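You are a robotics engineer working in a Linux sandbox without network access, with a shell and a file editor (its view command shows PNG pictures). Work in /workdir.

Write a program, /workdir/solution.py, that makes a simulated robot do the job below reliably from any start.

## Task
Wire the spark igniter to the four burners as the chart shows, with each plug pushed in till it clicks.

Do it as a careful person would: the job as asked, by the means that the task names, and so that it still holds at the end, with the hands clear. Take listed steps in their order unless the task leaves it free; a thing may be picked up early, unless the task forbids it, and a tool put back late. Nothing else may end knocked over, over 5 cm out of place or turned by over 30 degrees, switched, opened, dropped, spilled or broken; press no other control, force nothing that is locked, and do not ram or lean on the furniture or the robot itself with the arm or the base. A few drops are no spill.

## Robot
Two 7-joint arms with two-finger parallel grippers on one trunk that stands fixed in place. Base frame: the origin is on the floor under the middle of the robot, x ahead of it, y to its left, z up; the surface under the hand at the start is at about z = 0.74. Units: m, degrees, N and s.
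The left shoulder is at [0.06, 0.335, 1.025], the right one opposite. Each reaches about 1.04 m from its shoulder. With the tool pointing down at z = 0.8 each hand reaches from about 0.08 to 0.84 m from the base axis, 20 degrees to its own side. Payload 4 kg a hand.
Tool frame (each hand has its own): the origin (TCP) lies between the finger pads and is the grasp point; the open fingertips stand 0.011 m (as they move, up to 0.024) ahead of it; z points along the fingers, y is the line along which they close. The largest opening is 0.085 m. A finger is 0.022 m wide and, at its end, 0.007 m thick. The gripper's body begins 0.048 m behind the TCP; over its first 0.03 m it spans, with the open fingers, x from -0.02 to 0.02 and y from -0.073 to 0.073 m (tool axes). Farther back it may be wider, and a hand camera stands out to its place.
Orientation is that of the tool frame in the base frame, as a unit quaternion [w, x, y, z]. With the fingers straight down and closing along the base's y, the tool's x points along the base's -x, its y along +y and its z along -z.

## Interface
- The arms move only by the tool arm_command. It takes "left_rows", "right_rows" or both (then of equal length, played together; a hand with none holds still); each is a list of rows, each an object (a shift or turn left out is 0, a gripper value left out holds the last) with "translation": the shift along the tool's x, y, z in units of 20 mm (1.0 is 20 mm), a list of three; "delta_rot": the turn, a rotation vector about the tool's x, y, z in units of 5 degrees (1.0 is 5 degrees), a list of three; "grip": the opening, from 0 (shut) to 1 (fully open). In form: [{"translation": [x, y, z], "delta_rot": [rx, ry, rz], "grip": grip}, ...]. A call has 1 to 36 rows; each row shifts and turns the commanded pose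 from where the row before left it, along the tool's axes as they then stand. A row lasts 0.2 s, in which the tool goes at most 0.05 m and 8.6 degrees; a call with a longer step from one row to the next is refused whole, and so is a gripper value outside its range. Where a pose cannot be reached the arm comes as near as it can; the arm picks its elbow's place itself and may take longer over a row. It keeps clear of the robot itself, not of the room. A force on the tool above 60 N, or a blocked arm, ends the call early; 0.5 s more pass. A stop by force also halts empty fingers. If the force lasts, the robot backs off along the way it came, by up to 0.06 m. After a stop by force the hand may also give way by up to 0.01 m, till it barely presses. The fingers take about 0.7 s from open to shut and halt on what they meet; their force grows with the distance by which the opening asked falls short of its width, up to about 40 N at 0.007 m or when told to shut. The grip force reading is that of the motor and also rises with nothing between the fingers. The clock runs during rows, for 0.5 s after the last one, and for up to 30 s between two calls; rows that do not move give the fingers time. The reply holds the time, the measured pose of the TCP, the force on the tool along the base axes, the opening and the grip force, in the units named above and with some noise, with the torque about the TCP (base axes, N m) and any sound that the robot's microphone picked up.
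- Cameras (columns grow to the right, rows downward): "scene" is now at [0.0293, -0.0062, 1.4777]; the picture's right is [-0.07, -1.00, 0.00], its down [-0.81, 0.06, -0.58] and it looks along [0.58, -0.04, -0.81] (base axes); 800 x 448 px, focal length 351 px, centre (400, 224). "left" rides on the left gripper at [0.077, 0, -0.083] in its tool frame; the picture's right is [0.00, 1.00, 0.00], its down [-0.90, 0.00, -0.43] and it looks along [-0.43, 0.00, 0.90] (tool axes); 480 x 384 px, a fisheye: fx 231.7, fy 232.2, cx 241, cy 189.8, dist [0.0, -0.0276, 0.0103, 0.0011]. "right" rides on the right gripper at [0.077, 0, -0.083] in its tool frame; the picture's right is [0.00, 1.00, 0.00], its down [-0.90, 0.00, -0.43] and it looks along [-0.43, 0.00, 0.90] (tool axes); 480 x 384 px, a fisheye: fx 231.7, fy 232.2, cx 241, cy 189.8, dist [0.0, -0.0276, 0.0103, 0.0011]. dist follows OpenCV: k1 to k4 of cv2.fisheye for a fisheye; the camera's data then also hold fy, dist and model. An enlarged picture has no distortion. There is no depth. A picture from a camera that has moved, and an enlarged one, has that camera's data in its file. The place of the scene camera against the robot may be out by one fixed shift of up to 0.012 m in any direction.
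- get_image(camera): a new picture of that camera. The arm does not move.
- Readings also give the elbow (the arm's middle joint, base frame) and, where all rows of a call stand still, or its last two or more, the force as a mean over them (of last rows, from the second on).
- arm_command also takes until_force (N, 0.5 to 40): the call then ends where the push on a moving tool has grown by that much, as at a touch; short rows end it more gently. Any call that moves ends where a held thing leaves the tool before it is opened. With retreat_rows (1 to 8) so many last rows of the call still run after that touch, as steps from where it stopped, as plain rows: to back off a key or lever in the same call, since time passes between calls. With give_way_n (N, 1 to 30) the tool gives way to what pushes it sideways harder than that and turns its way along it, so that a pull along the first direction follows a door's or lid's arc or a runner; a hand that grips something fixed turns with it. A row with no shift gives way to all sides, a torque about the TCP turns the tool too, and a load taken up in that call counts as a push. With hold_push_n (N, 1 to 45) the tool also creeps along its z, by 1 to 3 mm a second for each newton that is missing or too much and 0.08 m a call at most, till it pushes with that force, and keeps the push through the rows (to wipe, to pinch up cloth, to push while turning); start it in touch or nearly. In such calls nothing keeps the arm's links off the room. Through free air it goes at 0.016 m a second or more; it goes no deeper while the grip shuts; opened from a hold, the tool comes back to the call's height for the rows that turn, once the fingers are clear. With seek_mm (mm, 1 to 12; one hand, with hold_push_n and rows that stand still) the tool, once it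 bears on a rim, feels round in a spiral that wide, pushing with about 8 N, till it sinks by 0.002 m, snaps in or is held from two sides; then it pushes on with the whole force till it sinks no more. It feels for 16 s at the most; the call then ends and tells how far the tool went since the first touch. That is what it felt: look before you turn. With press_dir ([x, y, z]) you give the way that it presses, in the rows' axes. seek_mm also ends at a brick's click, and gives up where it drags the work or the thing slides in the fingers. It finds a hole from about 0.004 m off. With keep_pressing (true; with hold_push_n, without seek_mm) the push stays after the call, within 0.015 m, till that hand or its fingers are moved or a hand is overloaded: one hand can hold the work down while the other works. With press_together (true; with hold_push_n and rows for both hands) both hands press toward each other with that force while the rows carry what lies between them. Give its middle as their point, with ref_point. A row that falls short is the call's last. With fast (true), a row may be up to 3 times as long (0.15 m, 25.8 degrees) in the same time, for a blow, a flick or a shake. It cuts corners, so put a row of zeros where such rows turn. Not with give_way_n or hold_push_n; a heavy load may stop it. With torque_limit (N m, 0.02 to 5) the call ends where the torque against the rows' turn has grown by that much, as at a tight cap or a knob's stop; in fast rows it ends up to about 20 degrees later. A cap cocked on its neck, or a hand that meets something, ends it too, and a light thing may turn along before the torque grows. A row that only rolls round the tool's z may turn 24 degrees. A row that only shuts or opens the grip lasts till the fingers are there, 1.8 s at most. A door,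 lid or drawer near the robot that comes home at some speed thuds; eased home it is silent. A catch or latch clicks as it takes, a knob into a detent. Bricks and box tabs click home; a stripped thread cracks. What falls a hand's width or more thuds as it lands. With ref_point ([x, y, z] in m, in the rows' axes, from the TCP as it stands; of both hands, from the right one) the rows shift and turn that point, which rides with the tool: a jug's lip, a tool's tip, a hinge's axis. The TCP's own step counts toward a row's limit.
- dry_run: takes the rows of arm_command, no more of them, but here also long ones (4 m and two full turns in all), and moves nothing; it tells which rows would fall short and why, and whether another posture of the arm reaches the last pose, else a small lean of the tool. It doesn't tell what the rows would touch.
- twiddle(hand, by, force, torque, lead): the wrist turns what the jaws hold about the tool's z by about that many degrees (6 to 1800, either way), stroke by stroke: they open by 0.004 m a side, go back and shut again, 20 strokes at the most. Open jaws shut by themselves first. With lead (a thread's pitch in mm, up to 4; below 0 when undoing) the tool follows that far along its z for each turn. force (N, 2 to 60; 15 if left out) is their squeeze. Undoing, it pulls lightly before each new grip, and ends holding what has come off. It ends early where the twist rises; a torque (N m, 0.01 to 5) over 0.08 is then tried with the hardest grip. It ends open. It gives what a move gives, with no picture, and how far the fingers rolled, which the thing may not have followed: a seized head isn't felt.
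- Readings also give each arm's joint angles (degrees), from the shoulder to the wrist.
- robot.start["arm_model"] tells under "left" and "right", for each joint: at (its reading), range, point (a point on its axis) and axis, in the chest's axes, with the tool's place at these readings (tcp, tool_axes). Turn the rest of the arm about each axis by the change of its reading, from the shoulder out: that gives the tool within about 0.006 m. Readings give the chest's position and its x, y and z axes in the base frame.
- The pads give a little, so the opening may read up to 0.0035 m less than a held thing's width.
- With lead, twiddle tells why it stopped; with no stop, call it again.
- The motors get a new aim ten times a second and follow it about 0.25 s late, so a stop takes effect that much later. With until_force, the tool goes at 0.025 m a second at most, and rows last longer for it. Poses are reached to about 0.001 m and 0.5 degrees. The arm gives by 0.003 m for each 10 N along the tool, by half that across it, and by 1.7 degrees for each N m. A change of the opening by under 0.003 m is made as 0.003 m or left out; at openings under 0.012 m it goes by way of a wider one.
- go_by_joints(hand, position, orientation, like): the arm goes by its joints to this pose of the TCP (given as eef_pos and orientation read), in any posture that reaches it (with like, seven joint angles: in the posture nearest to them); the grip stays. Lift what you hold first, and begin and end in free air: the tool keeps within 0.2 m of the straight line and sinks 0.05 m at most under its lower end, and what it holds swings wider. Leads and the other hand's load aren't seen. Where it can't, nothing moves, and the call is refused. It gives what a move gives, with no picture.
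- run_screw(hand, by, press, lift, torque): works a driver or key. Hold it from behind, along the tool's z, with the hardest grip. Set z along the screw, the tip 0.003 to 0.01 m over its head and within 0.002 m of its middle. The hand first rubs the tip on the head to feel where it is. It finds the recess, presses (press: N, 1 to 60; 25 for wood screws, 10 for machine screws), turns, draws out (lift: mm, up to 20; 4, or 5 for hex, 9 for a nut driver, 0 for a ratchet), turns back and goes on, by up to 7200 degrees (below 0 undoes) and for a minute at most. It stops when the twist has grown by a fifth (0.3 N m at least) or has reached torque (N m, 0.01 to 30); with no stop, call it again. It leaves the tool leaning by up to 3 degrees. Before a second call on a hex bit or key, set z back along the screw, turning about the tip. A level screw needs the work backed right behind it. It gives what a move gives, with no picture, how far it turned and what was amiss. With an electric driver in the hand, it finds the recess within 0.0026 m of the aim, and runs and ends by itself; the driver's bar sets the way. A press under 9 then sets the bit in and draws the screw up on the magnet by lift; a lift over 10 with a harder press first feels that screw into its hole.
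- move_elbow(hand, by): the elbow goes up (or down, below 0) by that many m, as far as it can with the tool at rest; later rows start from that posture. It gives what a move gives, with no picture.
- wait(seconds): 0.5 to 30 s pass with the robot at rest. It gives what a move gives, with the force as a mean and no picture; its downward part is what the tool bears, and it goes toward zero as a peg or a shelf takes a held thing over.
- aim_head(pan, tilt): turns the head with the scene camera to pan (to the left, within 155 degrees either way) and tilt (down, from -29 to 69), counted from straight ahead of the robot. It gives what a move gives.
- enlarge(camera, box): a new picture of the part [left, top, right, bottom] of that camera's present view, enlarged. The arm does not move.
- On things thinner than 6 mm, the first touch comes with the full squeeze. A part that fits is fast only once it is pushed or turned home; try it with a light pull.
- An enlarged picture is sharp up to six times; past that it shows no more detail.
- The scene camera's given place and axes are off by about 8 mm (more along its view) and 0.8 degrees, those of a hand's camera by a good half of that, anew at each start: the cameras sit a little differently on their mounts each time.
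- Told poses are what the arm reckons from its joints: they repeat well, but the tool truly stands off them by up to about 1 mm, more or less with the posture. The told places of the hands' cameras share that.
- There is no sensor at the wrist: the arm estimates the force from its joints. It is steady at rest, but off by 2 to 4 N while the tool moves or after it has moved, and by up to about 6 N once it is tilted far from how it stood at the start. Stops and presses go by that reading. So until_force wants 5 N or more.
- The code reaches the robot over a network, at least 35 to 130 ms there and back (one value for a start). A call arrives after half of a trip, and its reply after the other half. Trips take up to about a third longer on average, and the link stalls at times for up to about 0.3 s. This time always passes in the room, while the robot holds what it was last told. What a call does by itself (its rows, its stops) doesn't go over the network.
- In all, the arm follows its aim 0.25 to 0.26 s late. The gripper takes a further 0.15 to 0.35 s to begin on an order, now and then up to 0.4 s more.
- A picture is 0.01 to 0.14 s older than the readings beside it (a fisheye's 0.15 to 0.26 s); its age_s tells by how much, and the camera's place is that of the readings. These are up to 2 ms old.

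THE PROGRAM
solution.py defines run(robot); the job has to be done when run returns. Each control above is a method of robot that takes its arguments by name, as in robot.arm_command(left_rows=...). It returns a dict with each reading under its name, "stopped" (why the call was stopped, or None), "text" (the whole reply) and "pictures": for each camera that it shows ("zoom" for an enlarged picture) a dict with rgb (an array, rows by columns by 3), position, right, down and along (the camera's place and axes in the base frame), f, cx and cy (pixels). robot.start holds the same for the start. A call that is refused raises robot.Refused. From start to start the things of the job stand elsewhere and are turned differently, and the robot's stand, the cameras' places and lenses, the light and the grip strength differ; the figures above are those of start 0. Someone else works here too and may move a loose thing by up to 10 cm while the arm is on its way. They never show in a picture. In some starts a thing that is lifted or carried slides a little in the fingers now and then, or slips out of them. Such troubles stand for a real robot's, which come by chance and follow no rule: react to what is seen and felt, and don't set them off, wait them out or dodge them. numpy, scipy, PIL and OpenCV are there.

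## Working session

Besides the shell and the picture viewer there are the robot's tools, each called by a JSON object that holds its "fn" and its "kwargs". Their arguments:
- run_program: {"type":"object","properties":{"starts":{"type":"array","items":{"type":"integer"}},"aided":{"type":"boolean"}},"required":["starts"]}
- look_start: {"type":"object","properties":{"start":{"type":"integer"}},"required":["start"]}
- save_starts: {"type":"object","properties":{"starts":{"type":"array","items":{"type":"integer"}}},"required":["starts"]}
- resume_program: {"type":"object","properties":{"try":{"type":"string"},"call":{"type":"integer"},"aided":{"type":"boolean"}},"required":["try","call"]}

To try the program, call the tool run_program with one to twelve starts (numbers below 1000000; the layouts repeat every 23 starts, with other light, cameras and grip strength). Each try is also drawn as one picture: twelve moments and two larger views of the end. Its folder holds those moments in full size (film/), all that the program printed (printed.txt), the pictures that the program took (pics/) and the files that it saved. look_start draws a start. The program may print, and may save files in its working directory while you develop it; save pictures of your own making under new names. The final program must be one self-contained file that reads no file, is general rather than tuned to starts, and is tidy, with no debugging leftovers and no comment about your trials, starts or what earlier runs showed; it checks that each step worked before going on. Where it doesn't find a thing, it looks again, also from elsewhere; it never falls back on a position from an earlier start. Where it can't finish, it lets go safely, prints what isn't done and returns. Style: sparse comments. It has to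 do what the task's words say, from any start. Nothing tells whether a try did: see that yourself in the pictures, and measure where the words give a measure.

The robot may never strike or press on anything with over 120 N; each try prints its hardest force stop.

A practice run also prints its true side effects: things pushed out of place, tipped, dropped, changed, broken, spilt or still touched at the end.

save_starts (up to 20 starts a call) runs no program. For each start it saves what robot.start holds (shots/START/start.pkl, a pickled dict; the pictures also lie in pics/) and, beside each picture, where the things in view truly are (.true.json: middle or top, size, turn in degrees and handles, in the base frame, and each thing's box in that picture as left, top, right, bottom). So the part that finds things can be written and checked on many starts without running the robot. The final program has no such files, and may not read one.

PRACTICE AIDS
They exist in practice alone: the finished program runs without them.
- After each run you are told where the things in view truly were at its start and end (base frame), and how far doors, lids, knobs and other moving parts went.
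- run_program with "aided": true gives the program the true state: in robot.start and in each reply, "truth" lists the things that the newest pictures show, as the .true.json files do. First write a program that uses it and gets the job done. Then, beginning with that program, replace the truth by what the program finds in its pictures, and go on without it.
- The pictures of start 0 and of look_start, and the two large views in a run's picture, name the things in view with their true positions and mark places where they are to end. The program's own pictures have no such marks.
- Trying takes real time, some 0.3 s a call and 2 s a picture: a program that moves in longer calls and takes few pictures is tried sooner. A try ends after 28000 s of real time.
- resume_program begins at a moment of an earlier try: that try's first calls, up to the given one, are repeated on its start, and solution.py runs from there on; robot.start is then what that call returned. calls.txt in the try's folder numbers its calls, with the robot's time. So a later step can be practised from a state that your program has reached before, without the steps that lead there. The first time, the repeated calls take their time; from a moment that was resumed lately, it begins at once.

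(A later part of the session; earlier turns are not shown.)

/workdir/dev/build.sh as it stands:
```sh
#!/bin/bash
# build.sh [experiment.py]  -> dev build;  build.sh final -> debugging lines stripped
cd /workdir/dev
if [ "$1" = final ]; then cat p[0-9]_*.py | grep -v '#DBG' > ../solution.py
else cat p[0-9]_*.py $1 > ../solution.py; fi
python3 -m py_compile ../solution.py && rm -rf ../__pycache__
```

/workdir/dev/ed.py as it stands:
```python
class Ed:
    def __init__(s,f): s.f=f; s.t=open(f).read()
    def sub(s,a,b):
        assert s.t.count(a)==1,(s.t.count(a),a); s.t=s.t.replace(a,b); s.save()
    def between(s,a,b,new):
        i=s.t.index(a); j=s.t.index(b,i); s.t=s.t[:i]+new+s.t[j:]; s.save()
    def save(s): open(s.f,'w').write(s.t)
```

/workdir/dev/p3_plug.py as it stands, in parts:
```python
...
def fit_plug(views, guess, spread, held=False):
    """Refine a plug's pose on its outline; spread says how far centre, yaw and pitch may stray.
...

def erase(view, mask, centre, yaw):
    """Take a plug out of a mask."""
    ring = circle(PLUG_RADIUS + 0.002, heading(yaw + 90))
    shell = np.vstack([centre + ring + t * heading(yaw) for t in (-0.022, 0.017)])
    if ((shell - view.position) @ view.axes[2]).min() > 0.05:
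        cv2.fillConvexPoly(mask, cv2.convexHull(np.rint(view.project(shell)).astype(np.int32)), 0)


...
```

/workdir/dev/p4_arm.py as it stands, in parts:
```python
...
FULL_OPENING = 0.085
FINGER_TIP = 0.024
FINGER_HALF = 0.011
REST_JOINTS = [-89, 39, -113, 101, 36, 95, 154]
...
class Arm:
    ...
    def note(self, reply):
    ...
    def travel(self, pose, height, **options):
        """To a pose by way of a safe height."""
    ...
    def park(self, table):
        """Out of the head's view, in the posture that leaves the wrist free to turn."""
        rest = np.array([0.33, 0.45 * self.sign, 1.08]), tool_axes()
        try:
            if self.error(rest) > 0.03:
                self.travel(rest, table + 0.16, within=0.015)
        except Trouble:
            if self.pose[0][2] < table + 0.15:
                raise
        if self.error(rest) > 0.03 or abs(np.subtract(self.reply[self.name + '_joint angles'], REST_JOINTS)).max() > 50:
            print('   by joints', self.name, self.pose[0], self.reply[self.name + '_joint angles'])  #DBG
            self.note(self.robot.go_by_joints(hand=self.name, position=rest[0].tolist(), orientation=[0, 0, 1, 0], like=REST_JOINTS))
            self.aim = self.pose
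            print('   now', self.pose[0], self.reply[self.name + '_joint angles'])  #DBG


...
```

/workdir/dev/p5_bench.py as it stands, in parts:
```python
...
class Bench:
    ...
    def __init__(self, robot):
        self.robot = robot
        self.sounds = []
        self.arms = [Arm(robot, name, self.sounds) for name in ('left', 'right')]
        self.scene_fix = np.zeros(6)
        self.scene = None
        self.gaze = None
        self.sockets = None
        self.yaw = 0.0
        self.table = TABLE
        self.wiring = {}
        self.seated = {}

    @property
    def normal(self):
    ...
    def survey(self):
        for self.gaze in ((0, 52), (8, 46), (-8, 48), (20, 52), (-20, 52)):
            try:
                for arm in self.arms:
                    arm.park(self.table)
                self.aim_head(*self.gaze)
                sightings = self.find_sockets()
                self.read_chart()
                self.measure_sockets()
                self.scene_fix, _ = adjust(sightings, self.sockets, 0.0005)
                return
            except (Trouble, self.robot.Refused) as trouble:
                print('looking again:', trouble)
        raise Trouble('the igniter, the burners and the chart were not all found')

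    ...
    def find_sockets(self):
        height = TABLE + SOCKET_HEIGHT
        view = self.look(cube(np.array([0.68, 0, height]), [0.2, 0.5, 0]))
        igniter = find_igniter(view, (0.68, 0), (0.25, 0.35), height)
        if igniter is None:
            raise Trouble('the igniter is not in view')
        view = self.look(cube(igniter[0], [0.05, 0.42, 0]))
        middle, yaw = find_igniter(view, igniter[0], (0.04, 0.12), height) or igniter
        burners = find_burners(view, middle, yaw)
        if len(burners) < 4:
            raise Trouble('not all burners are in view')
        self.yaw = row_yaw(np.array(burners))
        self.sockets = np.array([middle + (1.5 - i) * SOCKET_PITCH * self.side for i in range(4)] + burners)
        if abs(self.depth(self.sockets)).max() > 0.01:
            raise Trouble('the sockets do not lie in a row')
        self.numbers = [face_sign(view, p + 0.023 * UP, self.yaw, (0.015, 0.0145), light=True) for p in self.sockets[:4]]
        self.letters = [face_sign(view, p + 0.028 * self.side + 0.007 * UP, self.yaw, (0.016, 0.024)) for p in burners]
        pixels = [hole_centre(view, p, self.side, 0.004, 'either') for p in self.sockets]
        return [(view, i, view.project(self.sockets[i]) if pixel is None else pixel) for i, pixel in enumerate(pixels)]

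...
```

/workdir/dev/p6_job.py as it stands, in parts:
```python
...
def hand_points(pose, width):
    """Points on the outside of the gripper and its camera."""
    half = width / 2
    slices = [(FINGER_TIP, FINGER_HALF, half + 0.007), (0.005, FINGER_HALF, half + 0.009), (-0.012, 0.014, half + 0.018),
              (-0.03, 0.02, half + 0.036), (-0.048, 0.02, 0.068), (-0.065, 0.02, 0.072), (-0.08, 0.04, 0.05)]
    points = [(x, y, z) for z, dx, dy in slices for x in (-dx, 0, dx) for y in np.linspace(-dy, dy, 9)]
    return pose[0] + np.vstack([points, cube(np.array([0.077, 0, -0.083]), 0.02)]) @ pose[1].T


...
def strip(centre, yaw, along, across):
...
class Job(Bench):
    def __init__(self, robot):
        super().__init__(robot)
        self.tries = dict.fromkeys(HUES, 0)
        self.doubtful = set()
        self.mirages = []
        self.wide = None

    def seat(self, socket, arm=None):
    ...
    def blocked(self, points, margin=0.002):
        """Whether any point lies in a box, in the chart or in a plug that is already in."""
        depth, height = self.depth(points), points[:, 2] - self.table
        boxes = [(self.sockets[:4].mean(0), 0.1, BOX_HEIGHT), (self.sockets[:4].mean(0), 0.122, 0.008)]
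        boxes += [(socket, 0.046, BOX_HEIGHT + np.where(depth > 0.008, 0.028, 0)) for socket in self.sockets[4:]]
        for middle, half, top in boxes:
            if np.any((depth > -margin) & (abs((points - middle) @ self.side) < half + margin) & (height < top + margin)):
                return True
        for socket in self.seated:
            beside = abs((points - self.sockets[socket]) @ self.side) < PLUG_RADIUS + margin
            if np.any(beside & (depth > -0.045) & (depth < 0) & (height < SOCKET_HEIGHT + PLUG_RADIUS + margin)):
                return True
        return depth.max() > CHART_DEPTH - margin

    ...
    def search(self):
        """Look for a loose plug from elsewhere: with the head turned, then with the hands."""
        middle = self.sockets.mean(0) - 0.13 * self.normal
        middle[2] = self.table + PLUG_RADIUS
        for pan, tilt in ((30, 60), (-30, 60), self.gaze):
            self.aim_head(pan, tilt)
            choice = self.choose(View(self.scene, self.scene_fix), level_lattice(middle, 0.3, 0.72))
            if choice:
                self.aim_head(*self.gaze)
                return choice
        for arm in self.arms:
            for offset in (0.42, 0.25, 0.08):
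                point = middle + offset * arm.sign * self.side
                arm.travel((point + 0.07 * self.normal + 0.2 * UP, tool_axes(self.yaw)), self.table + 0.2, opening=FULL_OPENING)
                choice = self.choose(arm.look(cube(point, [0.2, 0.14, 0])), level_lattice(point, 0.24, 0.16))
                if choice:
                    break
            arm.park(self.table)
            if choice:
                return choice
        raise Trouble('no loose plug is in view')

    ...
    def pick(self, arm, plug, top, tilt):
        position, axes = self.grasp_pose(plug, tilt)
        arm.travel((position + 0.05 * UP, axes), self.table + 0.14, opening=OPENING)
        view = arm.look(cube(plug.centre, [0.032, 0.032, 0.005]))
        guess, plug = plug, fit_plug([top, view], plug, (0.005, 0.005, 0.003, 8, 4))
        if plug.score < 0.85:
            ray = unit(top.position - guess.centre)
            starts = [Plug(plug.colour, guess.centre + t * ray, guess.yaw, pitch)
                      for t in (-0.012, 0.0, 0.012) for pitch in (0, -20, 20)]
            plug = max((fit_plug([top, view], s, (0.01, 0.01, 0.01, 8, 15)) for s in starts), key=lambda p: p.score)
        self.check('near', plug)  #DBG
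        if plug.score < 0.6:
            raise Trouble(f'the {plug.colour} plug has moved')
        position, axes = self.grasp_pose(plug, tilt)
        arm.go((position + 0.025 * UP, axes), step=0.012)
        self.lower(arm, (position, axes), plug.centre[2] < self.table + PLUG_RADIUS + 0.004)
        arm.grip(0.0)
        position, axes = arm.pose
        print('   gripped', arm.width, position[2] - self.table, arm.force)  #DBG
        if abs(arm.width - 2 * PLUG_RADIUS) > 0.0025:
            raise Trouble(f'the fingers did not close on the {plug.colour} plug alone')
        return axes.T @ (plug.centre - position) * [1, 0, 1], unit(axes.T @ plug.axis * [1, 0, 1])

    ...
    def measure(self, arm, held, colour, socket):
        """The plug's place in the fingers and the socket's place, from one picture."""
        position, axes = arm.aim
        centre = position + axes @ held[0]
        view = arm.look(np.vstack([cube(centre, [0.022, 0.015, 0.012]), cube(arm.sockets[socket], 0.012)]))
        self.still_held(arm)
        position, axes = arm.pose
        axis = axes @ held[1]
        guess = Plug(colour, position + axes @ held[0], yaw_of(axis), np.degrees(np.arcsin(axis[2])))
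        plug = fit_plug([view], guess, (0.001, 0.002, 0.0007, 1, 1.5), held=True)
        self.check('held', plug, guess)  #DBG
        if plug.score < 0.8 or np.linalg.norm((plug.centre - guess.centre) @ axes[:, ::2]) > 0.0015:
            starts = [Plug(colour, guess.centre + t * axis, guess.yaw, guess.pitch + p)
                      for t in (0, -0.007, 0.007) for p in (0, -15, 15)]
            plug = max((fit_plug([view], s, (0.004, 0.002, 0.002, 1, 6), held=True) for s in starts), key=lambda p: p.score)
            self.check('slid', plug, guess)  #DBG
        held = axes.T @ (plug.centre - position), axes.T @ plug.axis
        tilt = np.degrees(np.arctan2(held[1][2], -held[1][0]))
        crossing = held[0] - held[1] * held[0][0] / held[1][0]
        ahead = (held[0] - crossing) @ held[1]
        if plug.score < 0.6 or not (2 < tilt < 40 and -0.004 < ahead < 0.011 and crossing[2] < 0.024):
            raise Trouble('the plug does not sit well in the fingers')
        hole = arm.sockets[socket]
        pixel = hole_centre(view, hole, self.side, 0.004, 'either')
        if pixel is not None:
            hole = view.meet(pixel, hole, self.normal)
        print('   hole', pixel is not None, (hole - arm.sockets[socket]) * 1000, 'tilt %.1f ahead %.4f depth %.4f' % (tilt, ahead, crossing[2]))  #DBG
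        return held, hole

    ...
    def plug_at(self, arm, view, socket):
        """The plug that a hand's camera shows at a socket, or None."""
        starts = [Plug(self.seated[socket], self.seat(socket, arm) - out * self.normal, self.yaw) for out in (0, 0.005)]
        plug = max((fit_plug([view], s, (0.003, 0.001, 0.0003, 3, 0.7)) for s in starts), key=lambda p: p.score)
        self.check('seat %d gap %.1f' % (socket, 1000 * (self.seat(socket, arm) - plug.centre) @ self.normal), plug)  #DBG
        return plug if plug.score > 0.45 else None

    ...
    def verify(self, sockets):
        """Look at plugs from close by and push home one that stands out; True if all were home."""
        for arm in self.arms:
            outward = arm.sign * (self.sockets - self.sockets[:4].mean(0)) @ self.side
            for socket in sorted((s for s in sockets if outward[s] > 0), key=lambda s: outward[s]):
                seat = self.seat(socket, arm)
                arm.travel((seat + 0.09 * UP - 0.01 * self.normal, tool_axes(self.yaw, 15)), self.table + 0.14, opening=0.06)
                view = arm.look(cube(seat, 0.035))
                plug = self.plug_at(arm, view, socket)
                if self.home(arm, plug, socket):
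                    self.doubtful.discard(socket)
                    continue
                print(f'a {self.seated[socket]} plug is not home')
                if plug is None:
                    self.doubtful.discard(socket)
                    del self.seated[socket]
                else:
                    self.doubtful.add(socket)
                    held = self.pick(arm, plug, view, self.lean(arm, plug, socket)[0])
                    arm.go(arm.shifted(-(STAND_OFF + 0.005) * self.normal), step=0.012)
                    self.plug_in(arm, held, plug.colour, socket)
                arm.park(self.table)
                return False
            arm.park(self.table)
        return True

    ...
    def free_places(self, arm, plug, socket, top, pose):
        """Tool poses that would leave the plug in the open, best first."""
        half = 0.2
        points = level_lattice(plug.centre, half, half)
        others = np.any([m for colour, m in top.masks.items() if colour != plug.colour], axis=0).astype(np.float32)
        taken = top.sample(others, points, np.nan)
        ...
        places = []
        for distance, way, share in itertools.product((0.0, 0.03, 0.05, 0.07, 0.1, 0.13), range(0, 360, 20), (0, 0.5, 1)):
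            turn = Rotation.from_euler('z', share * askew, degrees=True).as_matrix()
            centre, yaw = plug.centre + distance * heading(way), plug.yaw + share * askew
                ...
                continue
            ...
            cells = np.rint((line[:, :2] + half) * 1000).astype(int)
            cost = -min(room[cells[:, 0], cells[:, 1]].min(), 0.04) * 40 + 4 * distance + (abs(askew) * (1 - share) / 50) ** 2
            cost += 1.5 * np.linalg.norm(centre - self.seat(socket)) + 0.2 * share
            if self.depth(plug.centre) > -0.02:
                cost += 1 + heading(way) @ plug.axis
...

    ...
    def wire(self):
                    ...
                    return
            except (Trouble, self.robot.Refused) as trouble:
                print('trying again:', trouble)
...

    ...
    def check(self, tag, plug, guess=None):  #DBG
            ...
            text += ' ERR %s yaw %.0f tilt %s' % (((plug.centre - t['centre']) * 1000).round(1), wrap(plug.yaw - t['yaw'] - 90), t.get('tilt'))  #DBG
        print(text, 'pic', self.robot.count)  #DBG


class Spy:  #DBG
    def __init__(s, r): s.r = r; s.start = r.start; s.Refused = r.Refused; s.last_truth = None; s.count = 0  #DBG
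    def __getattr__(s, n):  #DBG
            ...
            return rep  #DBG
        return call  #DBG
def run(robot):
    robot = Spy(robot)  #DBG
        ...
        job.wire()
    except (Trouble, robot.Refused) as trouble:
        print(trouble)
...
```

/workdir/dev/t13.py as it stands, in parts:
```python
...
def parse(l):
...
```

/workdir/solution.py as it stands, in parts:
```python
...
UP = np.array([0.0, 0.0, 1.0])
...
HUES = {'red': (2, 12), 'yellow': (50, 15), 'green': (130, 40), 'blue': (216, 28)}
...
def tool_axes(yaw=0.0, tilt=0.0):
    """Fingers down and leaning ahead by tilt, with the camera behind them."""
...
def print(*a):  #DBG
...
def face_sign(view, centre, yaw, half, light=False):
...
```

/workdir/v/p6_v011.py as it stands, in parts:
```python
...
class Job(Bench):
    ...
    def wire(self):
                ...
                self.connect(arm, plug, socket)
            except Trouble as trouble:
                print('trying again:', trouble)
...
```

View /workdir/runs/017_start1003/film.png

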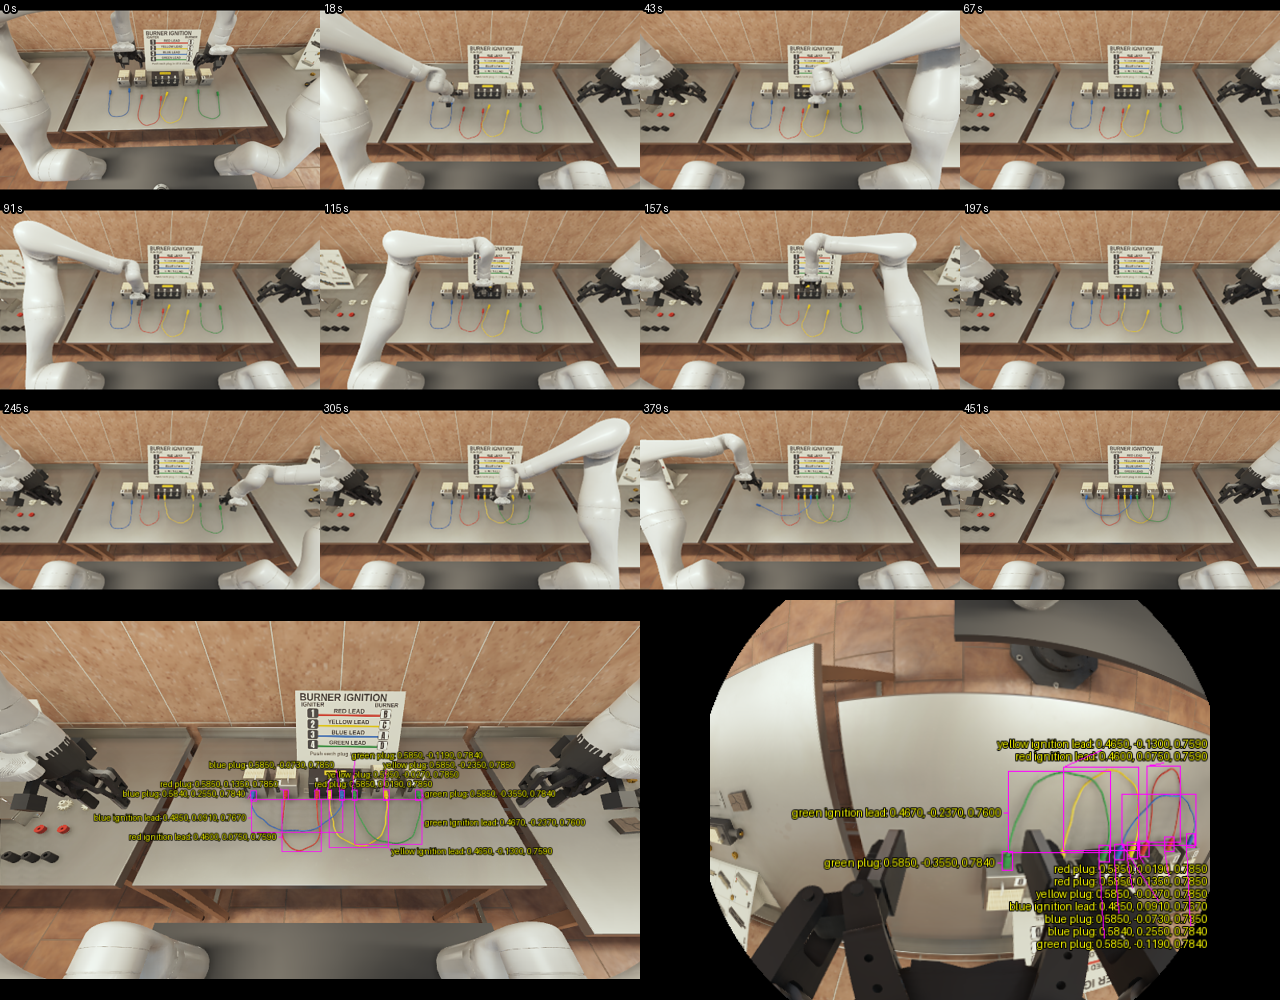

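```bash
cd /workdir/dev; python3 - <<'E'
from ed import Ed
e=Ed('p5_bench.py')
e.sub("""        for self.gaze in ((0, 52), (8, 46), (-8, 48), (20, 52), (-20, 52)):
            try:
""","""        for gaze in ((0, 52), (8, 46), (-8, 48), (20, 52), (-20, 52)):
            self.gaze = gaze
            try:
""")
e.sub("except (Trouble, self.robot.Refused) as trouble:","except self.setbacks as trouble:")
e.sub("""        self.sounds = []
""","""        self.setbacks = Trouble, robot.Refused, ValueError, cv2.error
        self.sounds = []
""")
e.sub("""        self.wiring = {}
        self.seated = {}
""","""        self.numbers, self.letters = [], []
        self.wiring = {}
""")
e=Ed('p6_job.py')
e.t=e.t.replace("except (Trouble, self.robot.Refused) as trouble:","except self.setbacks as trouble:"); e.save()
e.sub("except (Trouble, robot.Refused) as trouble:","except Trouble as trouble:")
e.sub("""        self.tries = dict.fromkeys(HUES, 0)
""","""        self.seated = {}
        self.tries = dict.fromkeys(HUES, 0)
""")
E
./build.sh final; cd ..; wc solution.py; awk 'length>120{print FILENAME": "FNR": "length}' solution.py; python3 -m pyflakes solution.py 2>&1 | head; python3 -m pycodestyle --max-line-length=120 solution.py 2>&1 | head -30; python3 - <<'E'
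import re,ast
s=open('/workdir/solution.py').read()
t=ast.parse(s)
names=[n.name for n in ast.walk(t) if isinstance(n,(ast.FunctionDef,ast.ClassDef))]+[x.id for n in t.body if isinstance(n,ast.Assign) for x in n.targets if isinstance(x,ast.Name)]
print([n for n in names if len(re.findall(r'\b'+n+r'\b',s))<2])
print([l for l in s.splitlines() if '#' in l])
print([l.strip() for l in s.splitlines() if 'print(' in l or 'open(' in l])
E
grep -n -B3 -A3 '^def run' solution.py; grep -n -B4 '^# ---' solution.py | head -60
```

```text
 1181  6726 58275 solution.py
solution.py: 513: 133
solution.py: 616: 121
solution.py: 683: 121
solution.py: 748: 122
solution.py: 792: 128
solution.py: 943: 124
solution.py: 1046: 125
solution.py: 1099: 122
solution.py: 1109: 126
solution.py: 1169: 123
python3.13: No module named pyflakes
python3.13: No module named pycodestyle
['run']
['# ---------------------------------------------------------------- sockets and chart', '# ---------------------------------------------------------------- plugs', '# ---------------------------------------------------------------- arms', '# ---------------------------------------------------------------- the bench', "        # The views tell the height least well, so the bench's known height counts where they agree with it.", '# ---------------------------------------------------------------- the job', '    # ------------------------------------------------------------ choosing', '    # ------------------------------------------------------------ picking up', '    # ------------------------------------------------------------ plugging in', '    # ------------------------------------------------------------ checking', '    # ------------------------------------------------------------ moving a plug that cannot be taken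 as it lies']
["print('looking again:', trouble)", "print(f'a {self.seated[socket]} plug is not home')", "print(f'moving the {plug.colour} plug to a free place')", "print('trying again:', trouble)", 'print(trouble)', "print('not done: leads not plugged in at both ends: ' + ', '.join(missing) if missing else 'all four leads are in')", 'print(trouble)']
1170-
1171-
1172-
1173:def run(robot):
1174-    job = Job(robot)
1175-    try:
1176-        job.survey()
123-    a = np.arange(count) * 2 * np.pi / count
124-    return radius * (np.cos(a)[:, None] * side + np.sin(a)[:, None] * UP)
125-
126-
127:# ---------------------------------------------------------------- sockets and chart
--
271-        rows.append((colour, glyph(strip[:, 44:94], (25, 30), light=True), glyph(strip[:, 509:559], (25, 30))))
272-    return rows
273-
274-
275:# ---------------------------------------------------------------- plugs
--
376-    return lattice(np.asarray(centre, float), heading(90), heading(0),
377-                   np.arange(-half_y, half_y, 0.001), np.arange(-half_x, half_x, 0.001))
378-
379-
380:# ---------------------------------------------------------------- arms
--
529-        x = least_squares(residuals, x, args=(soft,)).x
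530-    return (x * scale)[:6], sockets + (x * scale)[6:].reshape(-1, 3)
531-
532-
533:# ---------------------------------------------------------------- the bench
--
666-        arm.sockets = places
667-        return counts >= 2
668-
669-
670:# ---------------------------------------------------------------- the job
```

```bash
cd /workdir/dev; python3 - <<'E'
from ed import Ed
e=Ed('p4_arm.py')
e.sub("""            self.note(self.robot.go_by_joints(hand=self.name, position=rest[0].tolist(), orientation=[0, 0, 1, 0], like=REST_JOINTS))
""","""            self.note(self.robot.go_by_joints(hand=self.name, position=rest[0].tolist(),
                                              orientation=[0, 0, 1, 0], like=REST_JOINTS))
""")
e=Ed('p5_bench.py')
e.sub("""        self.numbers = [face_sign(view, p + 0.023 * UP, self.yaw, (0.015, 0.0145), light=True) for p in self.sockets[:4]]
""","""        self.numbers = [face_sign(view, p + 0.023 * UP, self.yaw, (0.015, 0.0145), light=True)
                        for p in self.sockets[:4]]
""")
e=Ed('p6_job.py')
e.sub("""    slices = [(FINGER_TIP, FINGER_HALF, half + 0.007), (0.005, FINGER_HALF, half + 0.009), (-0.012, 0.014, half + 0.018),
              (-0.03, 0.02, half + 0.036), (-0.048, 0.02, 0.068), (-0.065, 0.02, 0.072), (-0.08, 0.04, 0.05)]
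""","""    slices = [(FINGER_TIP, FINGER_HALF, half + 0.007), (0.005, FINGER_HALF, half + 0.009),
              (-0.012, 0.014, half + 0.018), (-0.03, 0.02, half + 0.036),
              (-0.048, 0.02, 0.068), (-0.065, 0.02, 0.072), (-0.08, 0.04, 0.05)]
""")
e.sub("""            if np.any((depth > -margin) & (abs((points - middle) @ self.side) < half + margin) & (height < top + margin)):
""","""            beside = abs((points - middle) @ self.side) < half + margin
            if np.any(beside & (depth > -margin) & (height < top + margin)):
""")
e.sub("""                arm.travel((point + 0.07 * self.normal + 0.2 * UP, tool_axes(self.yaw)), self.table + 0.2, opening=FULL_OPENING)
""","""                above = point + 0.07 * self.normal + 0.2 * UP, tool_axes(self.yaw)
                arm.travel(above, self.table + 0.2, opening=FULL_OPENING)
""")
e.sub("""            plug = max((fit_plug([view], s, (0.004, 0.002, 0.002, 1, 6), held=True) for s in starts), key=lambda p: p.score)
""","""            plug = best_fit([view], starts, (0.004, 0.002, 0.002, 1, 6), held=True)
""")
e.sub("""            plug = max((fit_plug([top, view], s, (0.01, 0.01, 0.01, 8, 15)) for s in starts), key=lambda p: p.score)
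""","""            plug = best_fit([top, view], starts, (0.01, 0.01, 0.01, 8, 15))
""")
e.sub("""        plug = max((fit_plug([view], s, (0.003, 0.001, 0.0003, 3, 0.7)) for s in starts), key=lambda p: p.score)
""","""        plug = best_fit([view], starts, (0.003, 0.001, 0.0003, 3, 0.7))
""")
e.sub("""                arm.travel((seat + 0.09 * UP - 0.01 * self.normal, tool_axes(self.yaw, 15)), self.table + 0.14, opening=0.06)
""","""                above = seat + 0.09 * UP - 0.01 * self.normal, tool_axes(self.yaw, 15)
                arm.travel(above, self.table + 0.14, opening=0.06)
""")
e.sub("""        for distance, way, share in itertools.product((0.0, 0.03, 0.05, 0.07, 0.1, 0.13), range(0, 360, 20), (0, 0.5, 1)):
""","""        distances = 0.0, 0.03, 0.05, 0.07, 0.1, 0.13
        for distance, way, share in itertools.product(distances, range(0, 360, 20), (0, 0.5, 1)):
""")
e.sub("""            cost = -min(room[cells[:, 0], cells[:, 1]].min(), 0.04) * 40 + 4 * distance + (abs(askew) * (1 - share) / 50) ** 2
            cost += 1.5 * np.linalg.norm(centre - self.seat(socket)) + 0.2 * share
""","""            cost = -min(room[cells[:, 0], cells[:, 1]].min(), 0.04) * 40 + (askew * (1 - share) / 50) ** 2
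            cost += 4 * distance + 1.5 * np.linalg.norm(centre - self.seat(socket)) + 0.2 * share
""")
e.sub("""        print('not done: leads not plugged in at both ends: ' + ', '.join(missing) if missing else 'all four leads are in')
""","""        if missing:
            print('not done: leads not plugged in at both ends:', ', '.join(missing))
        else:
            print('all four leads are in')
""")
e.sub("""        return call  #DBG
def run""","""        return call  #DBG
def run""")
e.sub("""self.robot.count)  #DBG


class Spy""","""self.robot.count)  #DBG

class Spy""")
e=Ed('p3_plug.py')
e.sub('''def erase(view''','''def best_fit(views, guesses, spread, held=False):
    return max((fit_plug(views, guess, spread, held) for guess in guesses), key=lambda plug: plug.score)


def erase(view''')
E
./build.sh final; cd ..; awk 'length>120{print FILENAME": "FNR": "length}' solution.py; tail -30 solution.py; grep -c DBG solution.py; python3 - <<'E'
import re
s=open('/workdir/solution.py').read()
print([s[:m.start()].count('\n') for m in re.finditer(r'\n\n\n\n',s)], [s[:m.start()].count('\n') for m in re.finditer(r'\n\n\n    ',s)])
E
cp solution.py dev/final_v1.py
```

```text
                    return
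            except self.setbacks as trouble:
                print('trying again:', trouble)
                self.stand_clear()

    def stand_clear(self):
        for arm in self.arms:
            try:
                self.recover(arm)
            except self.setbacks as trouble:
                print(trouble)

    def report(self):
        missing = [colour for colour in HUES if colour not in self.wiring
                   or any(s not in self.seated or s in self.doubtful for s in self.wiring[colour])]
        if missing:
            print('not done: leads not plugged in at both ends:', ', '.join(missing))
        else:
            print('all four leads are in')


def run(robot):
    job = Job(robot)
    try:
        job.survey()
        job.wire()
    except Trouble as trouble:
        print(trouble)
    job.stand_clear()
    job.report()
0
[] []
```

{"fn": "run_program", "kwargs": {"starts": [23000,40021,57042,74063,91084,108105,125126,142147,159168,176189,193210,210231]}}

```text
start 23000: the program ran to its end; ended at 454 s after 339 calls; force stops 0; side effects: none; picture: runs/018_start23000/film.png
truly, at the start (base frame, m): red ignition lead middle [0.499, 0.109, 0.743]; red plug middle [0.646, 0.035, 0.748], turned -93.0 degrees; red plug middle [0.603, 0.159, 0.748], turned -106.0 degrees; yellow ignition lead middle [0.417, -0.037, 0.743]; yellow plug middle [0.508, 0.076, 0.748], turned -67.0 degrees; yellow plug middle [0.561, -0.053, 0.748], turned -67.0 degrees; blue ignition lead middle [0.52, 0.236, 0.744]; blue plug middle [0.662, 0.246, 0.748], turned -57.0 degrees; blue plug middle [0.593, 0.365, 0.748], turned -57.0 degrees; green ignition lead middle [0.421, -0.21, 0.743]; green plug middle [0.543, -0.131, 0.748],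 turned -86.0 degrees; green plug middle [0.553, -0.271, 0.748], turned -86.0 degrees
truly, at the end (base frame, m): red ignition lead middle [0.593, 0.087, 0.767]; red plug middle [0.685, 0.069, 0.785], turned -89.0 degrees; red plug middle [0.685, 0.184, 0.785], turned -88.0 degrees; yellow ignition lead middle [0.565, -0.081, 0.76]; yellow plug middle [0.685, 0.023, 0.785], turned -90.0 degrees; yellow plug middle [0.684, -0.185, 0.784], turned -91.0 degrees; blue ignition lead middle [0.591, 0.15, 0.773]; blue plug middle [0.685, -0.023, 0.785], turned -91.0 degrees; blue plug middle [0.685, 0.305, 0.785], turned -90.0 degrees; green ignition lead middle [0.568, -0.188, 0.76]; green plug middle [0.685, -0.069, 0.785], turned -90.0 degrees; green plug middle [0.685, -0.305, 0.785], turned -90.0 degrees
moving the blue plug to a free place
all four leads are in

start 40021: the program ran to its end; ended at 439 s after 328 calls; force stops 0; side effects: none; picture: runs/018_start40021/film.png
truly, at the start (base frame, m): red ignition lead middle [0.424, 0.087, 0.743]; red plug middle [0.51, -0.03, 0.748], turned -115.0 degrees; red plug middle [0.569, 0.097, 0.748], turned -115.0 degrees; yellow ignition lead middle [0.403, -0.188, 0.743]; yellow plug middle [0.499, -0.079, 0.748], turned -70.0 degrees; yellow plug middle [0.546, -0.211, 0.748], turned -70.0 degrees; blue ignition lead middle [0.461, 0.318, 0.743]; blue plug middle [0.534, 0.192, 0.748], turned -121.0 degrees; blue plug middle [0.606, 0.311, 0.748], turned -121.0 degrees; green ignition lead middle [0.474, -0.36, 0.743]; green plug middle [0.58, -0.261, 0.748], turned -76.0 degrees; green plug middle [0.615, -0.397, 0.748], turned -76.0 degrees
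truly, at the end (base frame, m): red ignition lead middle [0.51, 0.079, 0.759]; red plug middle [0.635, 0.019, 0.784], turned -90.0 degrees; red plug middle [0.635, 0.135, 0.784], turned -90.0 degrees; yellow ignition lead middle [0.515, -0.129, 0.758]; yellow plug middle [0.635, -0.027, 0.784], turned -90.0 degrees; yellow plug middle [0.634, -0.235, 0.784], turned -90.0 degrees; blue ignition lead middle [0.535, 0.091, 0.767]; blue plug middle [0.634, -0.073, 0.784], turned -90.0 degrees; blue plug middle [0.635, 0.255, 0.784], turned -89.0 degrees; green ignition lead middle [0.517, -0.239, 0.761]; green plug middle [0.635, -0.119, 0.784], turned -90.0 degrees; green plug middle [0.635, -0.355, 0.785], turned -91.0 degrees
all four leads are in

start 57042: the program ran to its end; ended at 472 s after 349 calls; force stops 0; side effects: none; picture: runs/018_start57042/film.png
truly, at the start (base frame, m): red ignition lead middle [0.457, 0.015, 0.744]; red plug middle [0.554, -0.089, 0.748], turned -107.0 degrees; red plug middle [0.601, 0.041, 0.748], turned -107.0 degrees; yellow ignition lead middle [0.394, -0.092, 0.743]; yellow plug middle [0.506, 0.004, 0.748], turned -75.0 degrees; yellow plug middle [0.531, -0.133, 0.748], turned -80.0 degrees; blue ignition lead middle [0.348, 0.112, 0.743]; blue plug middle [0.493, 0.113, 0.748], turned -60.0 degrees; blue plug middle [0.425, 0.235, 0.748], turned -61.0 degrees; green ignition lead middle [0.452, -0.21, 0.743]; green plug middle [0.608, -0.194, 0.748], turned -123.0 degrees; green plug middle [0.531, -0.311, 0.748], turned -123.0 degrees
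truly, at the end (base frame, m): red ignition lead middle [0.509, 0.128, 0.762]; red plug middle [0.635, 0.069, 0.785], turned -90.0 degrees; red plug middle [0.635, 0.185, 0.784], turned -90.0 degrees; yellow ignition lead middle [0.515, -0.079, 0.758]; yellow plug middle [0.634, 0.023, 0.784], turned -90.0 degrees; yellow plug middle [0.635, -0.185, 0.784], turned -90.0 degrees; blue ignition lead middle [0.538, 0.14, 0.761]; blue plug middle [0.635, -0.023, 0.785], turned -90.0 degrees; blue plug middle [0.635, 0.305, 0.785], turned -89.0 degrees; green ignition lead middle [0.521, -0.207, 0.762]; green plug middle [0.635, -0.069, 0.785], turned -89.0 degrees; green plug middle [0.634, -0.305, 0.784], turned -91.0 degrees
moving the yellow plug to a free place
all four leads are in

start 74063: the program ran to its end; ended at 418 s after 320 calls; force stops 0; side effects: none; picture: runs/018_start74063/film.png
truly, at the start (base frame, m): red ignition lead middle [0.342, 0.076, 0.745]; red plug middle [0.454, -0.018, 0.749], turned -102.0 degrees; red plug middle [0.481, 0.119, 0.748], turned -101.0 degrees; yellow ignition lead middle [0.428, -0.044, 0.744]; yellow plug middle [0.538, 0.051, 0.748], turned -79.0 degrees; yellow plug middle [0.566, -0.088, 0.748], turned -79.0 degrees; blue ignition lead middle [0.409, 0.245, 0.743]; blue plug middle [0.543, 0.189, 0.748], turned -84.0 degrees; blue plug middle [0.528, 0.328, 0.748], turned -84.0 degrees; green ignition lead middle [0.306, -0.07, 0.743]; green plug middle [0.451, -0.07, 0.748], turned -116.0 degrees; green plug middle [0.384, -0.193, 0.748], turned -119.0 degrees; wiring chart middle [0.861, -0.008, 0.873], turned -88.0 degrees
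truly, at the end (base frame, m): red ignition lead middle [0.46, 0.173, 0.759]; red plug middle [0.584, 0.119, 0.784], turned -90.0 degrees; red plug middle [0.585, 0.235, 0.785], turned -90.0 degrees; yellow ignition lead middle [0.464, -0.033, 0.76]; yellow plug middle [0.585, 0.073, 0.785], turned -90.0 degrees; yellow plug middle [0.584, -0.135, 0.784], turned -91.0 degrees; blue ignition lead middle [0.487, 0.19, 0.763]; blue plug middle [0.585, 0.027, 0.785], turned -90.0 degrees; blue plug middle [0.585, 0.355, 0.785], turned -89.0 degrees; green ignition lead middle [0.468, -0.136, 0.76]; green plug middle [0.585, -0.019, 0.785], turned -90.0 degrees; green plug middle [0.585, -0.255, 0.785], turned -90.0 degrees
all four leads are in

start 91084: the program ran to its end; ended at 519 s after 347 calls; force stops 0; side effects: none; picture: runs/018_start91084/film.png
truly, at the start (base frame, m): red ignition lead middle [0.435, -0.007, 0.743]; red plug middle [0.567, -0.067, 0.748], turned -86.0 degrees; red plug middle [0.557, 0.072, 0.748], turned -86.0 degrees; yellow ignition lead middle [0.507, -0.215, 0.743]; yellow plug middle [0.607, -0.11, 0.748], turned -72.0 degrees; yellow plug middle [0.65, -0.243, 0.748], turned -72.0 degrees; blue ignition lead middle [0.426, 0.224, 0.743]; blue plug middle [0.533, 0.126, 0.748], turned -104.0 degrees; blue plug middle [0.566, 0.261, 0.748], turned -104.0 degrees; green ignition lead middle [0.335, -0.231, 0.742]; green plug middle [0.403, -0.103, 0.748], turned -57.0 degrees; green plug middle [0.479, -0.22, 0.748], turned -56.0 degrees
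truly, at the end (base frame, m): red ignition lead middle [0.515, 0.102, 0.76]; red plug middle [0.635, 0.069, 0.785], turned -89.0 degrees; red plug middle [0.635, 0.185, 0.784], turned -89.0 degrees; yellow ignition lead middle [0.517, -0.066, 0.76]; yellow plug middle [0.635, 0.023, 0.784], turned -91.0 degrees; yellow plug middle [0.635, -0.185, 0.784], turned -91.0 degrees; blue ignition lead middle [0.536, 0.14, 0.764]; blue plug middle [0.635, -0.023, 0.785], turned -91.0 degrees; blue plug middle [0.635, 0.304, 0.785], turned -88.0 degrees; green ignition lead middle [0.518, -0.177, 0.772]; green plug middle [0.635, -0.305, 0.785], turned -91.0 degrees; green plug middle [0.635, -0.069, 0.785], turned 89.0 degrees
moving the yellow plug to a free place
moving the green plug to a free place
all four leads are in

start 108105: the program ran to its end; ended at 437 s after 335 calls; force stops 0; side effects: none; picture: runs/018_start108105/film.png
truly, at the start (base frame, m): red ignition lead middle [0.425, 0.178, 0.743]; red plug middle [0.534, 0.083, 0.748], turned -102.0 degrees; red plug middle [0.564, 0.219, 0.748], turned -102.0 degrees; yellow ignition lead middle [0.407, -0.038, 0.743]; yellow plug middle [0.531, 0.037, 0.748], turned -88.0 degrees; yellow plug middle [0.537, -0.103, 0.748], turned -88.0 degrees; blue ignition lead middle [0.499, 0.448, 0.743]; blue plug middle [0.591, 0.335, 0.748], turned -112.0 degrees; blue plug middle [0.644, 0.465, 0.748], turned -112.0 degrees; green ignition lead middle [0.448, -0.1, 0.744]; green plug middle [0.584, -0.046, 0.748], turned -98.0 degrees; green plug middle [0.564, -0.186, 0.748], turned -98.0 degrees
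truly, at the end (base frame, m): red ignition lead middle [0.51, 0.175, 0.759]; red plug middle [0.635, 0.119, 0.785], turned -90.0 degrees; red plug middle [0.635, 0.235, 0.785], turned -90.0 degrees; yellow ignition lead middle [0.515, -0.036, 0.759]; yellow plug middle [0.635, 0.073, 0.785], turned -90.0 degrees; yellow plug middle [0.635, -0.135, 0.784], turned -90.0 degrees; blue ignition lead middle [0.536, 0.192, 0.768]; blue plug middle [0.635, 0.027, 0.785], turned -91.0 degrees; blue plug middle [0.635, 0.355, 0.785], turned -90.0 degrees; green ignition lead middle [0.517, -0.136, 0.761]; green plug middle [0.635, -0.019, 0.785], turned -90.0 degrees; green plug middle [0.635, -0.255, 0.785], turned -91.0 degrees
moving the blue plug to a free place
all four leads are in

start 125126: the program ran to its end; ended at 452 s after 338 calls; force stops 0; side effects: none; picture: runs/018_start125126/film.png
truly, at the start (base frame, m): red ignition lead middle [0.501, 0.111, 0.744]; red plug middle [0.608, 0.023, 0.748], turned -105.0 degrees; red plug middle [0.645, 0.158, 0.748], turned -105.0 degrees; yellow ignition lead middle [0.513, 0.014, 0.743]; yellow plug middle [0.631, 0.098, 0.748], turned -84.0 degrees; yellow plug middle [0.647, -0.041, 0.748], turned -84.0 degrees; blue ignition lead middle [0.426, 0.287, 0.743]; blue plug middle [0.531, 0.185, 0.748], turned -105.0 degrees; blue plug middle [0.568, 0.32, 0.748], turned -105.0 degrees; green ignition lead middle [0.474, -0.221, 0.743]; green plug middle [0.601, -0.15, 0.748], turned -90.0 degrees; green plug middle [0.602, -0.29, 0.748], turned -90.0 degrees
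truly, at the end (base frame, m): red ignition lead middle [0.565, 0.099, 0.759]; red plug middle [0.685, 0.069, 0.784], turned -90.0 degrees; red plug middle [0.685, 0.185, 0.784], turned -90.0 degrees; yellow ignition lead middle [0.567, -0.065, 0.76]; yellow plug middle [0.684, 0.023, 0.784], turned -91.0 degrees; yellow plug middle [0.685, -0.185, 0.784], turned -90.0 degrees; blue ignition lead middle [0.585, 0.14, 0.768]; blue plug middle [0.685, -0.023, 0.784], turned -90.0 degrees; blue plug middle [0.685, 0.305, 0.785], turned -90.0 degrees; green ignition lead middle [0.568, -0.188, 0.76]; green plug middle [0.685, -0.069, 0.785], turned -90.0 degrees; green plug middle [0.685, -0.305, 0.785], turned -90.0 degrees
moving the yellow plug to a free place
all four leads are in

start 142147: the program ran to its end; ended at 435 s after 323 calls; force stops 0; side effects: none; picture: runs/018_start142147/film.png
truly, at the start (base frame, m): red ignition lead middle [0.416, 0.081, 0.743]; red plug middle [0.516, -0.025, 0.748], turned -108.0 degrees; red plug middle [0.559, 0.109, 0.748], turned -108.0 degrees; yellow ignition lead middle [0.409, -0.211, 0.743]; yellow plug middle [0.469, -0.078, 0.748], turned -54.0 degrees; yellow plug middle [0.553, -0.191, 0.748], turned -53.0 degrees; blue ignition lead middle [0.302, 0.048, 0.744]; blue plug middle [0.446, 0.068, 0.748], turned -53.0 degrees; blue plug middle [0.362, 0.18, 0.748], turned -54.0 degrees; green ignition lead middle [0.336, -0.204, 0.744]; green plug middle [0.476, -0.178, 0.748], turned -108.0 degrees; green plug middle [0.44, -0.301, 0.748], turned -101.0 degrees
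truly, at the end (base frame, m): red ignition lead middle [0.46, 0.079, 0.759]; red plug middle [0.585, 0.019, 0.784], turned -90.0 degrees; red plug middle [0.585, 0.135, 0.785], turned -90.0 degrees; yellow ignition lead middle [0.465, -0.133, 0.759]; yellow plug middle [0.584, -0.027, 0.784], turned -90.0 degrees; yellow plug middle [0.585, -0.235, 0.784], turned -90.0 degrees; blue ignition lead middle [0.485, 0.091, 0.768]; blue plug middle [0.585, -0.073, 0.785], turned -90.0 degrees; blue plug middle [0.585, 0.255, 0.785], turned -89.0 degrees; green ignition lead middle [0.468, -0.235, 0.761]; green plug middle [0.585, -0.119, 0.785], turned -90.0 degrees; green plug middle [0.585, -0.355, 0.785], turned -90.0 degrees
all four leads are in

start 159168: the program ran to its end; ended at 481 s after 350 calls; force stops 0; side effects: none; picture: runs/018_start159168/film.png
truly, at the start (base frame, m): red ignition lead middle [0.461, 0.093, 0.745]; red plug middle [0.595, 0.026, 0.748], turned -89.0 degrees; red plug middle [0.58, 0.162, 0.748], turned -92.0 degrees; yellow ignition lead middle [0.497, -0.115, 0.743]; yellow plug middle [0.616, -0.032, 0.748], turned -84.0 degrees; yellow plug middle [0.631, -0.171, 0.748], turned -84.0 degrees; blue ignition lead middle [0.481, 0.244, 0.744]; blue plug middle [0.623, 0.26, 0.748], turned -58.0 degrees; blue plug middle [0.546, 0.375, 0.748], turned -54.0 degrees; green ignition lead middle [0.595, -0.336, 0.743]; green plug middle [0.713, -0.25, 0.748], turned -83.0 degrees; green plug middle [0.73, -0.389, 0.748], turned -83.0 degrees
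truly, at the end (base frame, m): red ignition lead middle [0.56, 0.125, 0.76]; red plug middle [0.685, 0.069, 0.785], turned -90.0 degrees; red plug middle [0.685, 0.185, 0.785], turned -90.0 degrees; yellow ignition lead middle [0.565, -0.082, 0.759]; yellow plug middle [0.685, 0.023, 0.784], turned -90.0 degrees; yellow plug middle [0.684, -0.185, 0.784], turned -91.0 degrees; blue ignition lead middle [0.587, 0.141, 0.764]; blue plug middle [0.685, -0.023, 0.785], turned -91.0 degrees; blue plug middle [0.685, 0.305, 0.785], turned -90.0 degrees; green ignition lead middle [0.568, -0.188, 0.761]; green plug middle [0.685, -0.069, 0.785], turned -90.0 degrees; green plug middle [0.685, -0.305, 0.785], turned -90.0 degrees
moving the green plug to a free place
moving the green plug to a free place
all four leads are in

start 176189: the program ran to its end; ended at 500 s after 353 calls; force stops 0; side effects: none; picture: runs/018_start176189/film.png
truly, at the start (base frame, m): red ignition lead middle [0.336, -0.002, 0.744]; red plug middle [0.443, -0.101, 0.748], turned -102.0 degrees; red plug middle [0.476, 0.04, 0.748], turned -103.0 degrees; yellow ignition lead middle [0.412, -0.155, 0.743]; yellow plug middle [0.547, -0.1, 0.748], turned -97.0 degrees; yellow plug middle [0.53, -0.239, 0.748], turned -97.0 degrees; blue ignition lead middle [0.279, 0.103, 0.743]; blue plug middle [0.387, 0.003, 0.748], turned -107.0 degrees; blue plug middle [0.417, 0.138, 0.748], turned -105.0 degrees; green ignition lead middle [0.358, -0.355, 0.743]; green plug middle [0.503, -0.353, 0.748], turned -118.0 degrees; green plug middle [0.437, -0.477, 0.748], turned -118.0 degrees; wiring chart middle [0.862, -0.036, 0.873], turned -88.0 degrees
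truly, at the end (base frame, m): red ignition lead middle [0.46, 0.029, 0.759]; red plug middle [0.584, -0.031, 0.784], turned -90.0 degrees; red plug middle [0.585, 0.085, 0.784], turned -91.0 degrees; yellow ignition lead middle [0.465, -0.182, 0.759]; yellow plug middle [0.585, -0.077, 0.785], turned -90.0 degrees; yellow plug middle [0.585, -0.285, 0.785], turned -90.0 degrees; blue ignition lead middle [0.485, 0.041, 0.768]; blue plug middle [0.585, -0.123, 0.785], turned -90.0 degrees; blue plug middle [0.585, 0.205, 0.785], turned -90.0 degrees; green ignition lead middle [0.467, -0.286, 0.761]; green plug middle [0.585, -0.169, 0.785], turned -90.0 degrees; green plug middle [0.584, -0.405, 0.784], turned -90.0 degrees
moving the blue plug to a free place
moving the blue plug to a free place
all four leads are in

start 193210: the program ran to its end; ended at 427 s after 322 calls; force stops 0; side effects: none; picture: runs/018_start193210/film.png
truly, at the start (base frame, m): red ignition lead middle [0.495, 0.025, 0.743]; red plug middle [0.629, -0.029, 0.748], turned -83.0 degrees; red plug middle [0.612, 0.11, 0.748], turned -83.0 degrees; yellow ignition lead middle [0.525, -0.132, 0.743]; yellow plug middle [0.657, -0.072, 0.748], turned -94.0 degrees; yellow plug middle [0.647, -0.211, 0.748], turned -94.0 degrees; blue ignition lead middle [0.549, 0.311, 0.743]; blue plug middle [0.639, 0.197, 0.748], turned -113.0 degrees; blue plug middle [0.693, 0.326, 0.748], turned -113.0 degrees; green ignition lead middle [0.428, -0.287, 0.743]; green plug middle [0.571, -0.26, 0.748], turned -108.0 degrees; green plug middle [0.528, -0.393, 0.748], turned -108.0 degrees
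truly, at the end (base frame, m): red ignition lead middle [0.56, 0.074, 0.759]; red plug middle [0.685, 0.019, 0.785], turned -90.0 degrees; red plug middle [0.685, 0.135, 0.784], turned -91.0 degrees; yellow ignition lead middle [0.565, -0.128, 0.759]; yellow plug middle [0.685, -0.027, 0.784], turned -90.0 degrees; yellow plug middle [0.685, -0.235, 0.785], turned -90.0 degrees; blue ignition lead middle [0.585, 0.092, 0.767]; blue plug middle [0.685, -0.073, 0.785], turned -90.0 degrees; blue plug middle [0.685, 0.255, 0.785], turned -90.0 degrees; green ignition lead middle [0.567, -0.238, 0.76]; green plug middle [0.685, -0.119, 0.785], turned -90.0 degrees; green plug middle [0.684, -0.355, 0.784], turned -90.0 degrees
all four leads are in

start 210231: the program ran to its end; ended at 467 s after 337 calls; force stops 0; side effects: none; picture: runs/018_start210231/film.png
truly, at the start (base frame, m): red ignition lead middle [0.456, 0.005, 0.743]; red plug middle [0.558, -0.099, 0.748], turned -107.0 degrees; red plug middle [0.598, 0.035, 0.748], turned -107.0 degrees; yellow ignition lead middle [0.543, -0.137, 0.744]; yellow plug middle [0.614, -0.014, 0.748], turned -60.0 degrees; yellow plug middle [0.684, -0.136, 0.748], turned -60.0 degrees; blue ignition lead middle [0.388, 0.2, 0.742]; blue plug middle [0.512, 0.126, 0.748], turned -92.0 degrees; blue plug middle [0.518, 0.264, 0.748], turned -92.0 degrees; green ignition lead middle [0.424, -0.337, 0.743]; green plug middle [0.506, -0.216, 0.748], turned -63.0 degrees; green plug middle [0.57, -0.341, 0.748], turned -63.0 degrees
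truly, at the end (base frame, m): red ignition lead middle [0.562, 0.11, 0.76]; red plug middle [0.685, 0.069, 0.785], turned -89.0 degrees; red plug middle [0.685, 0.185, 0.785], turned -90.0 degrees; yellow ignition lead middle [0.572, -0.061, 0.76]; yellow plug middle [0.685, 0.023, 0.785], turned -91.0 degrees; yellow plug middle [0.684, -0.185, 0.784], turned -90.0 degrees; blue ignition lead middle [0.586, 0.14, 0.765]; blue plug middle [0.685, -0.023, 0.785], turned -90.0 degrees; blue plug middle [0.685, 0.305, 0.785], turned -89.0 degrees; green ignition lead middle [0.568, -0.186, 0.761]; green plug middle [0.685, -0.069, 0.785], turned -90.0 degrees; green plug middle [0.685, -0.305, 0.785], turned -90.0 degrees
moving the yellow plug to a free place
all four leads are in
```

```bash
cd /workdir; cmp solution.py dev/final_v1.py && echo same; ls runs/018_start91084/pics | tail -8; ls runs/018_start91084/film; grep -ihE 'thud|crack|pop' runs/018_*/calls.txt | head; tail -3 runs/018_start91084/calls.txt | cut -c1-200
```

```text
same
380_zoom.json
380_zoom.png
383_zoom.json
383_zoom.png
386_zoom.json
386_zoom.png
389_zoom.json
389_zoom.png
00_0s.png
01_19s.png
02_44s.png
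03_74s.png
04_97s.png
05_122s.png
06_162s.png
07_206s.png
08_255s.png
09_342s.png
10_441s.png
11_519s.png
345 515.6 s wait
346 515.7 s enlarge
347 518.9 s arm_command
```

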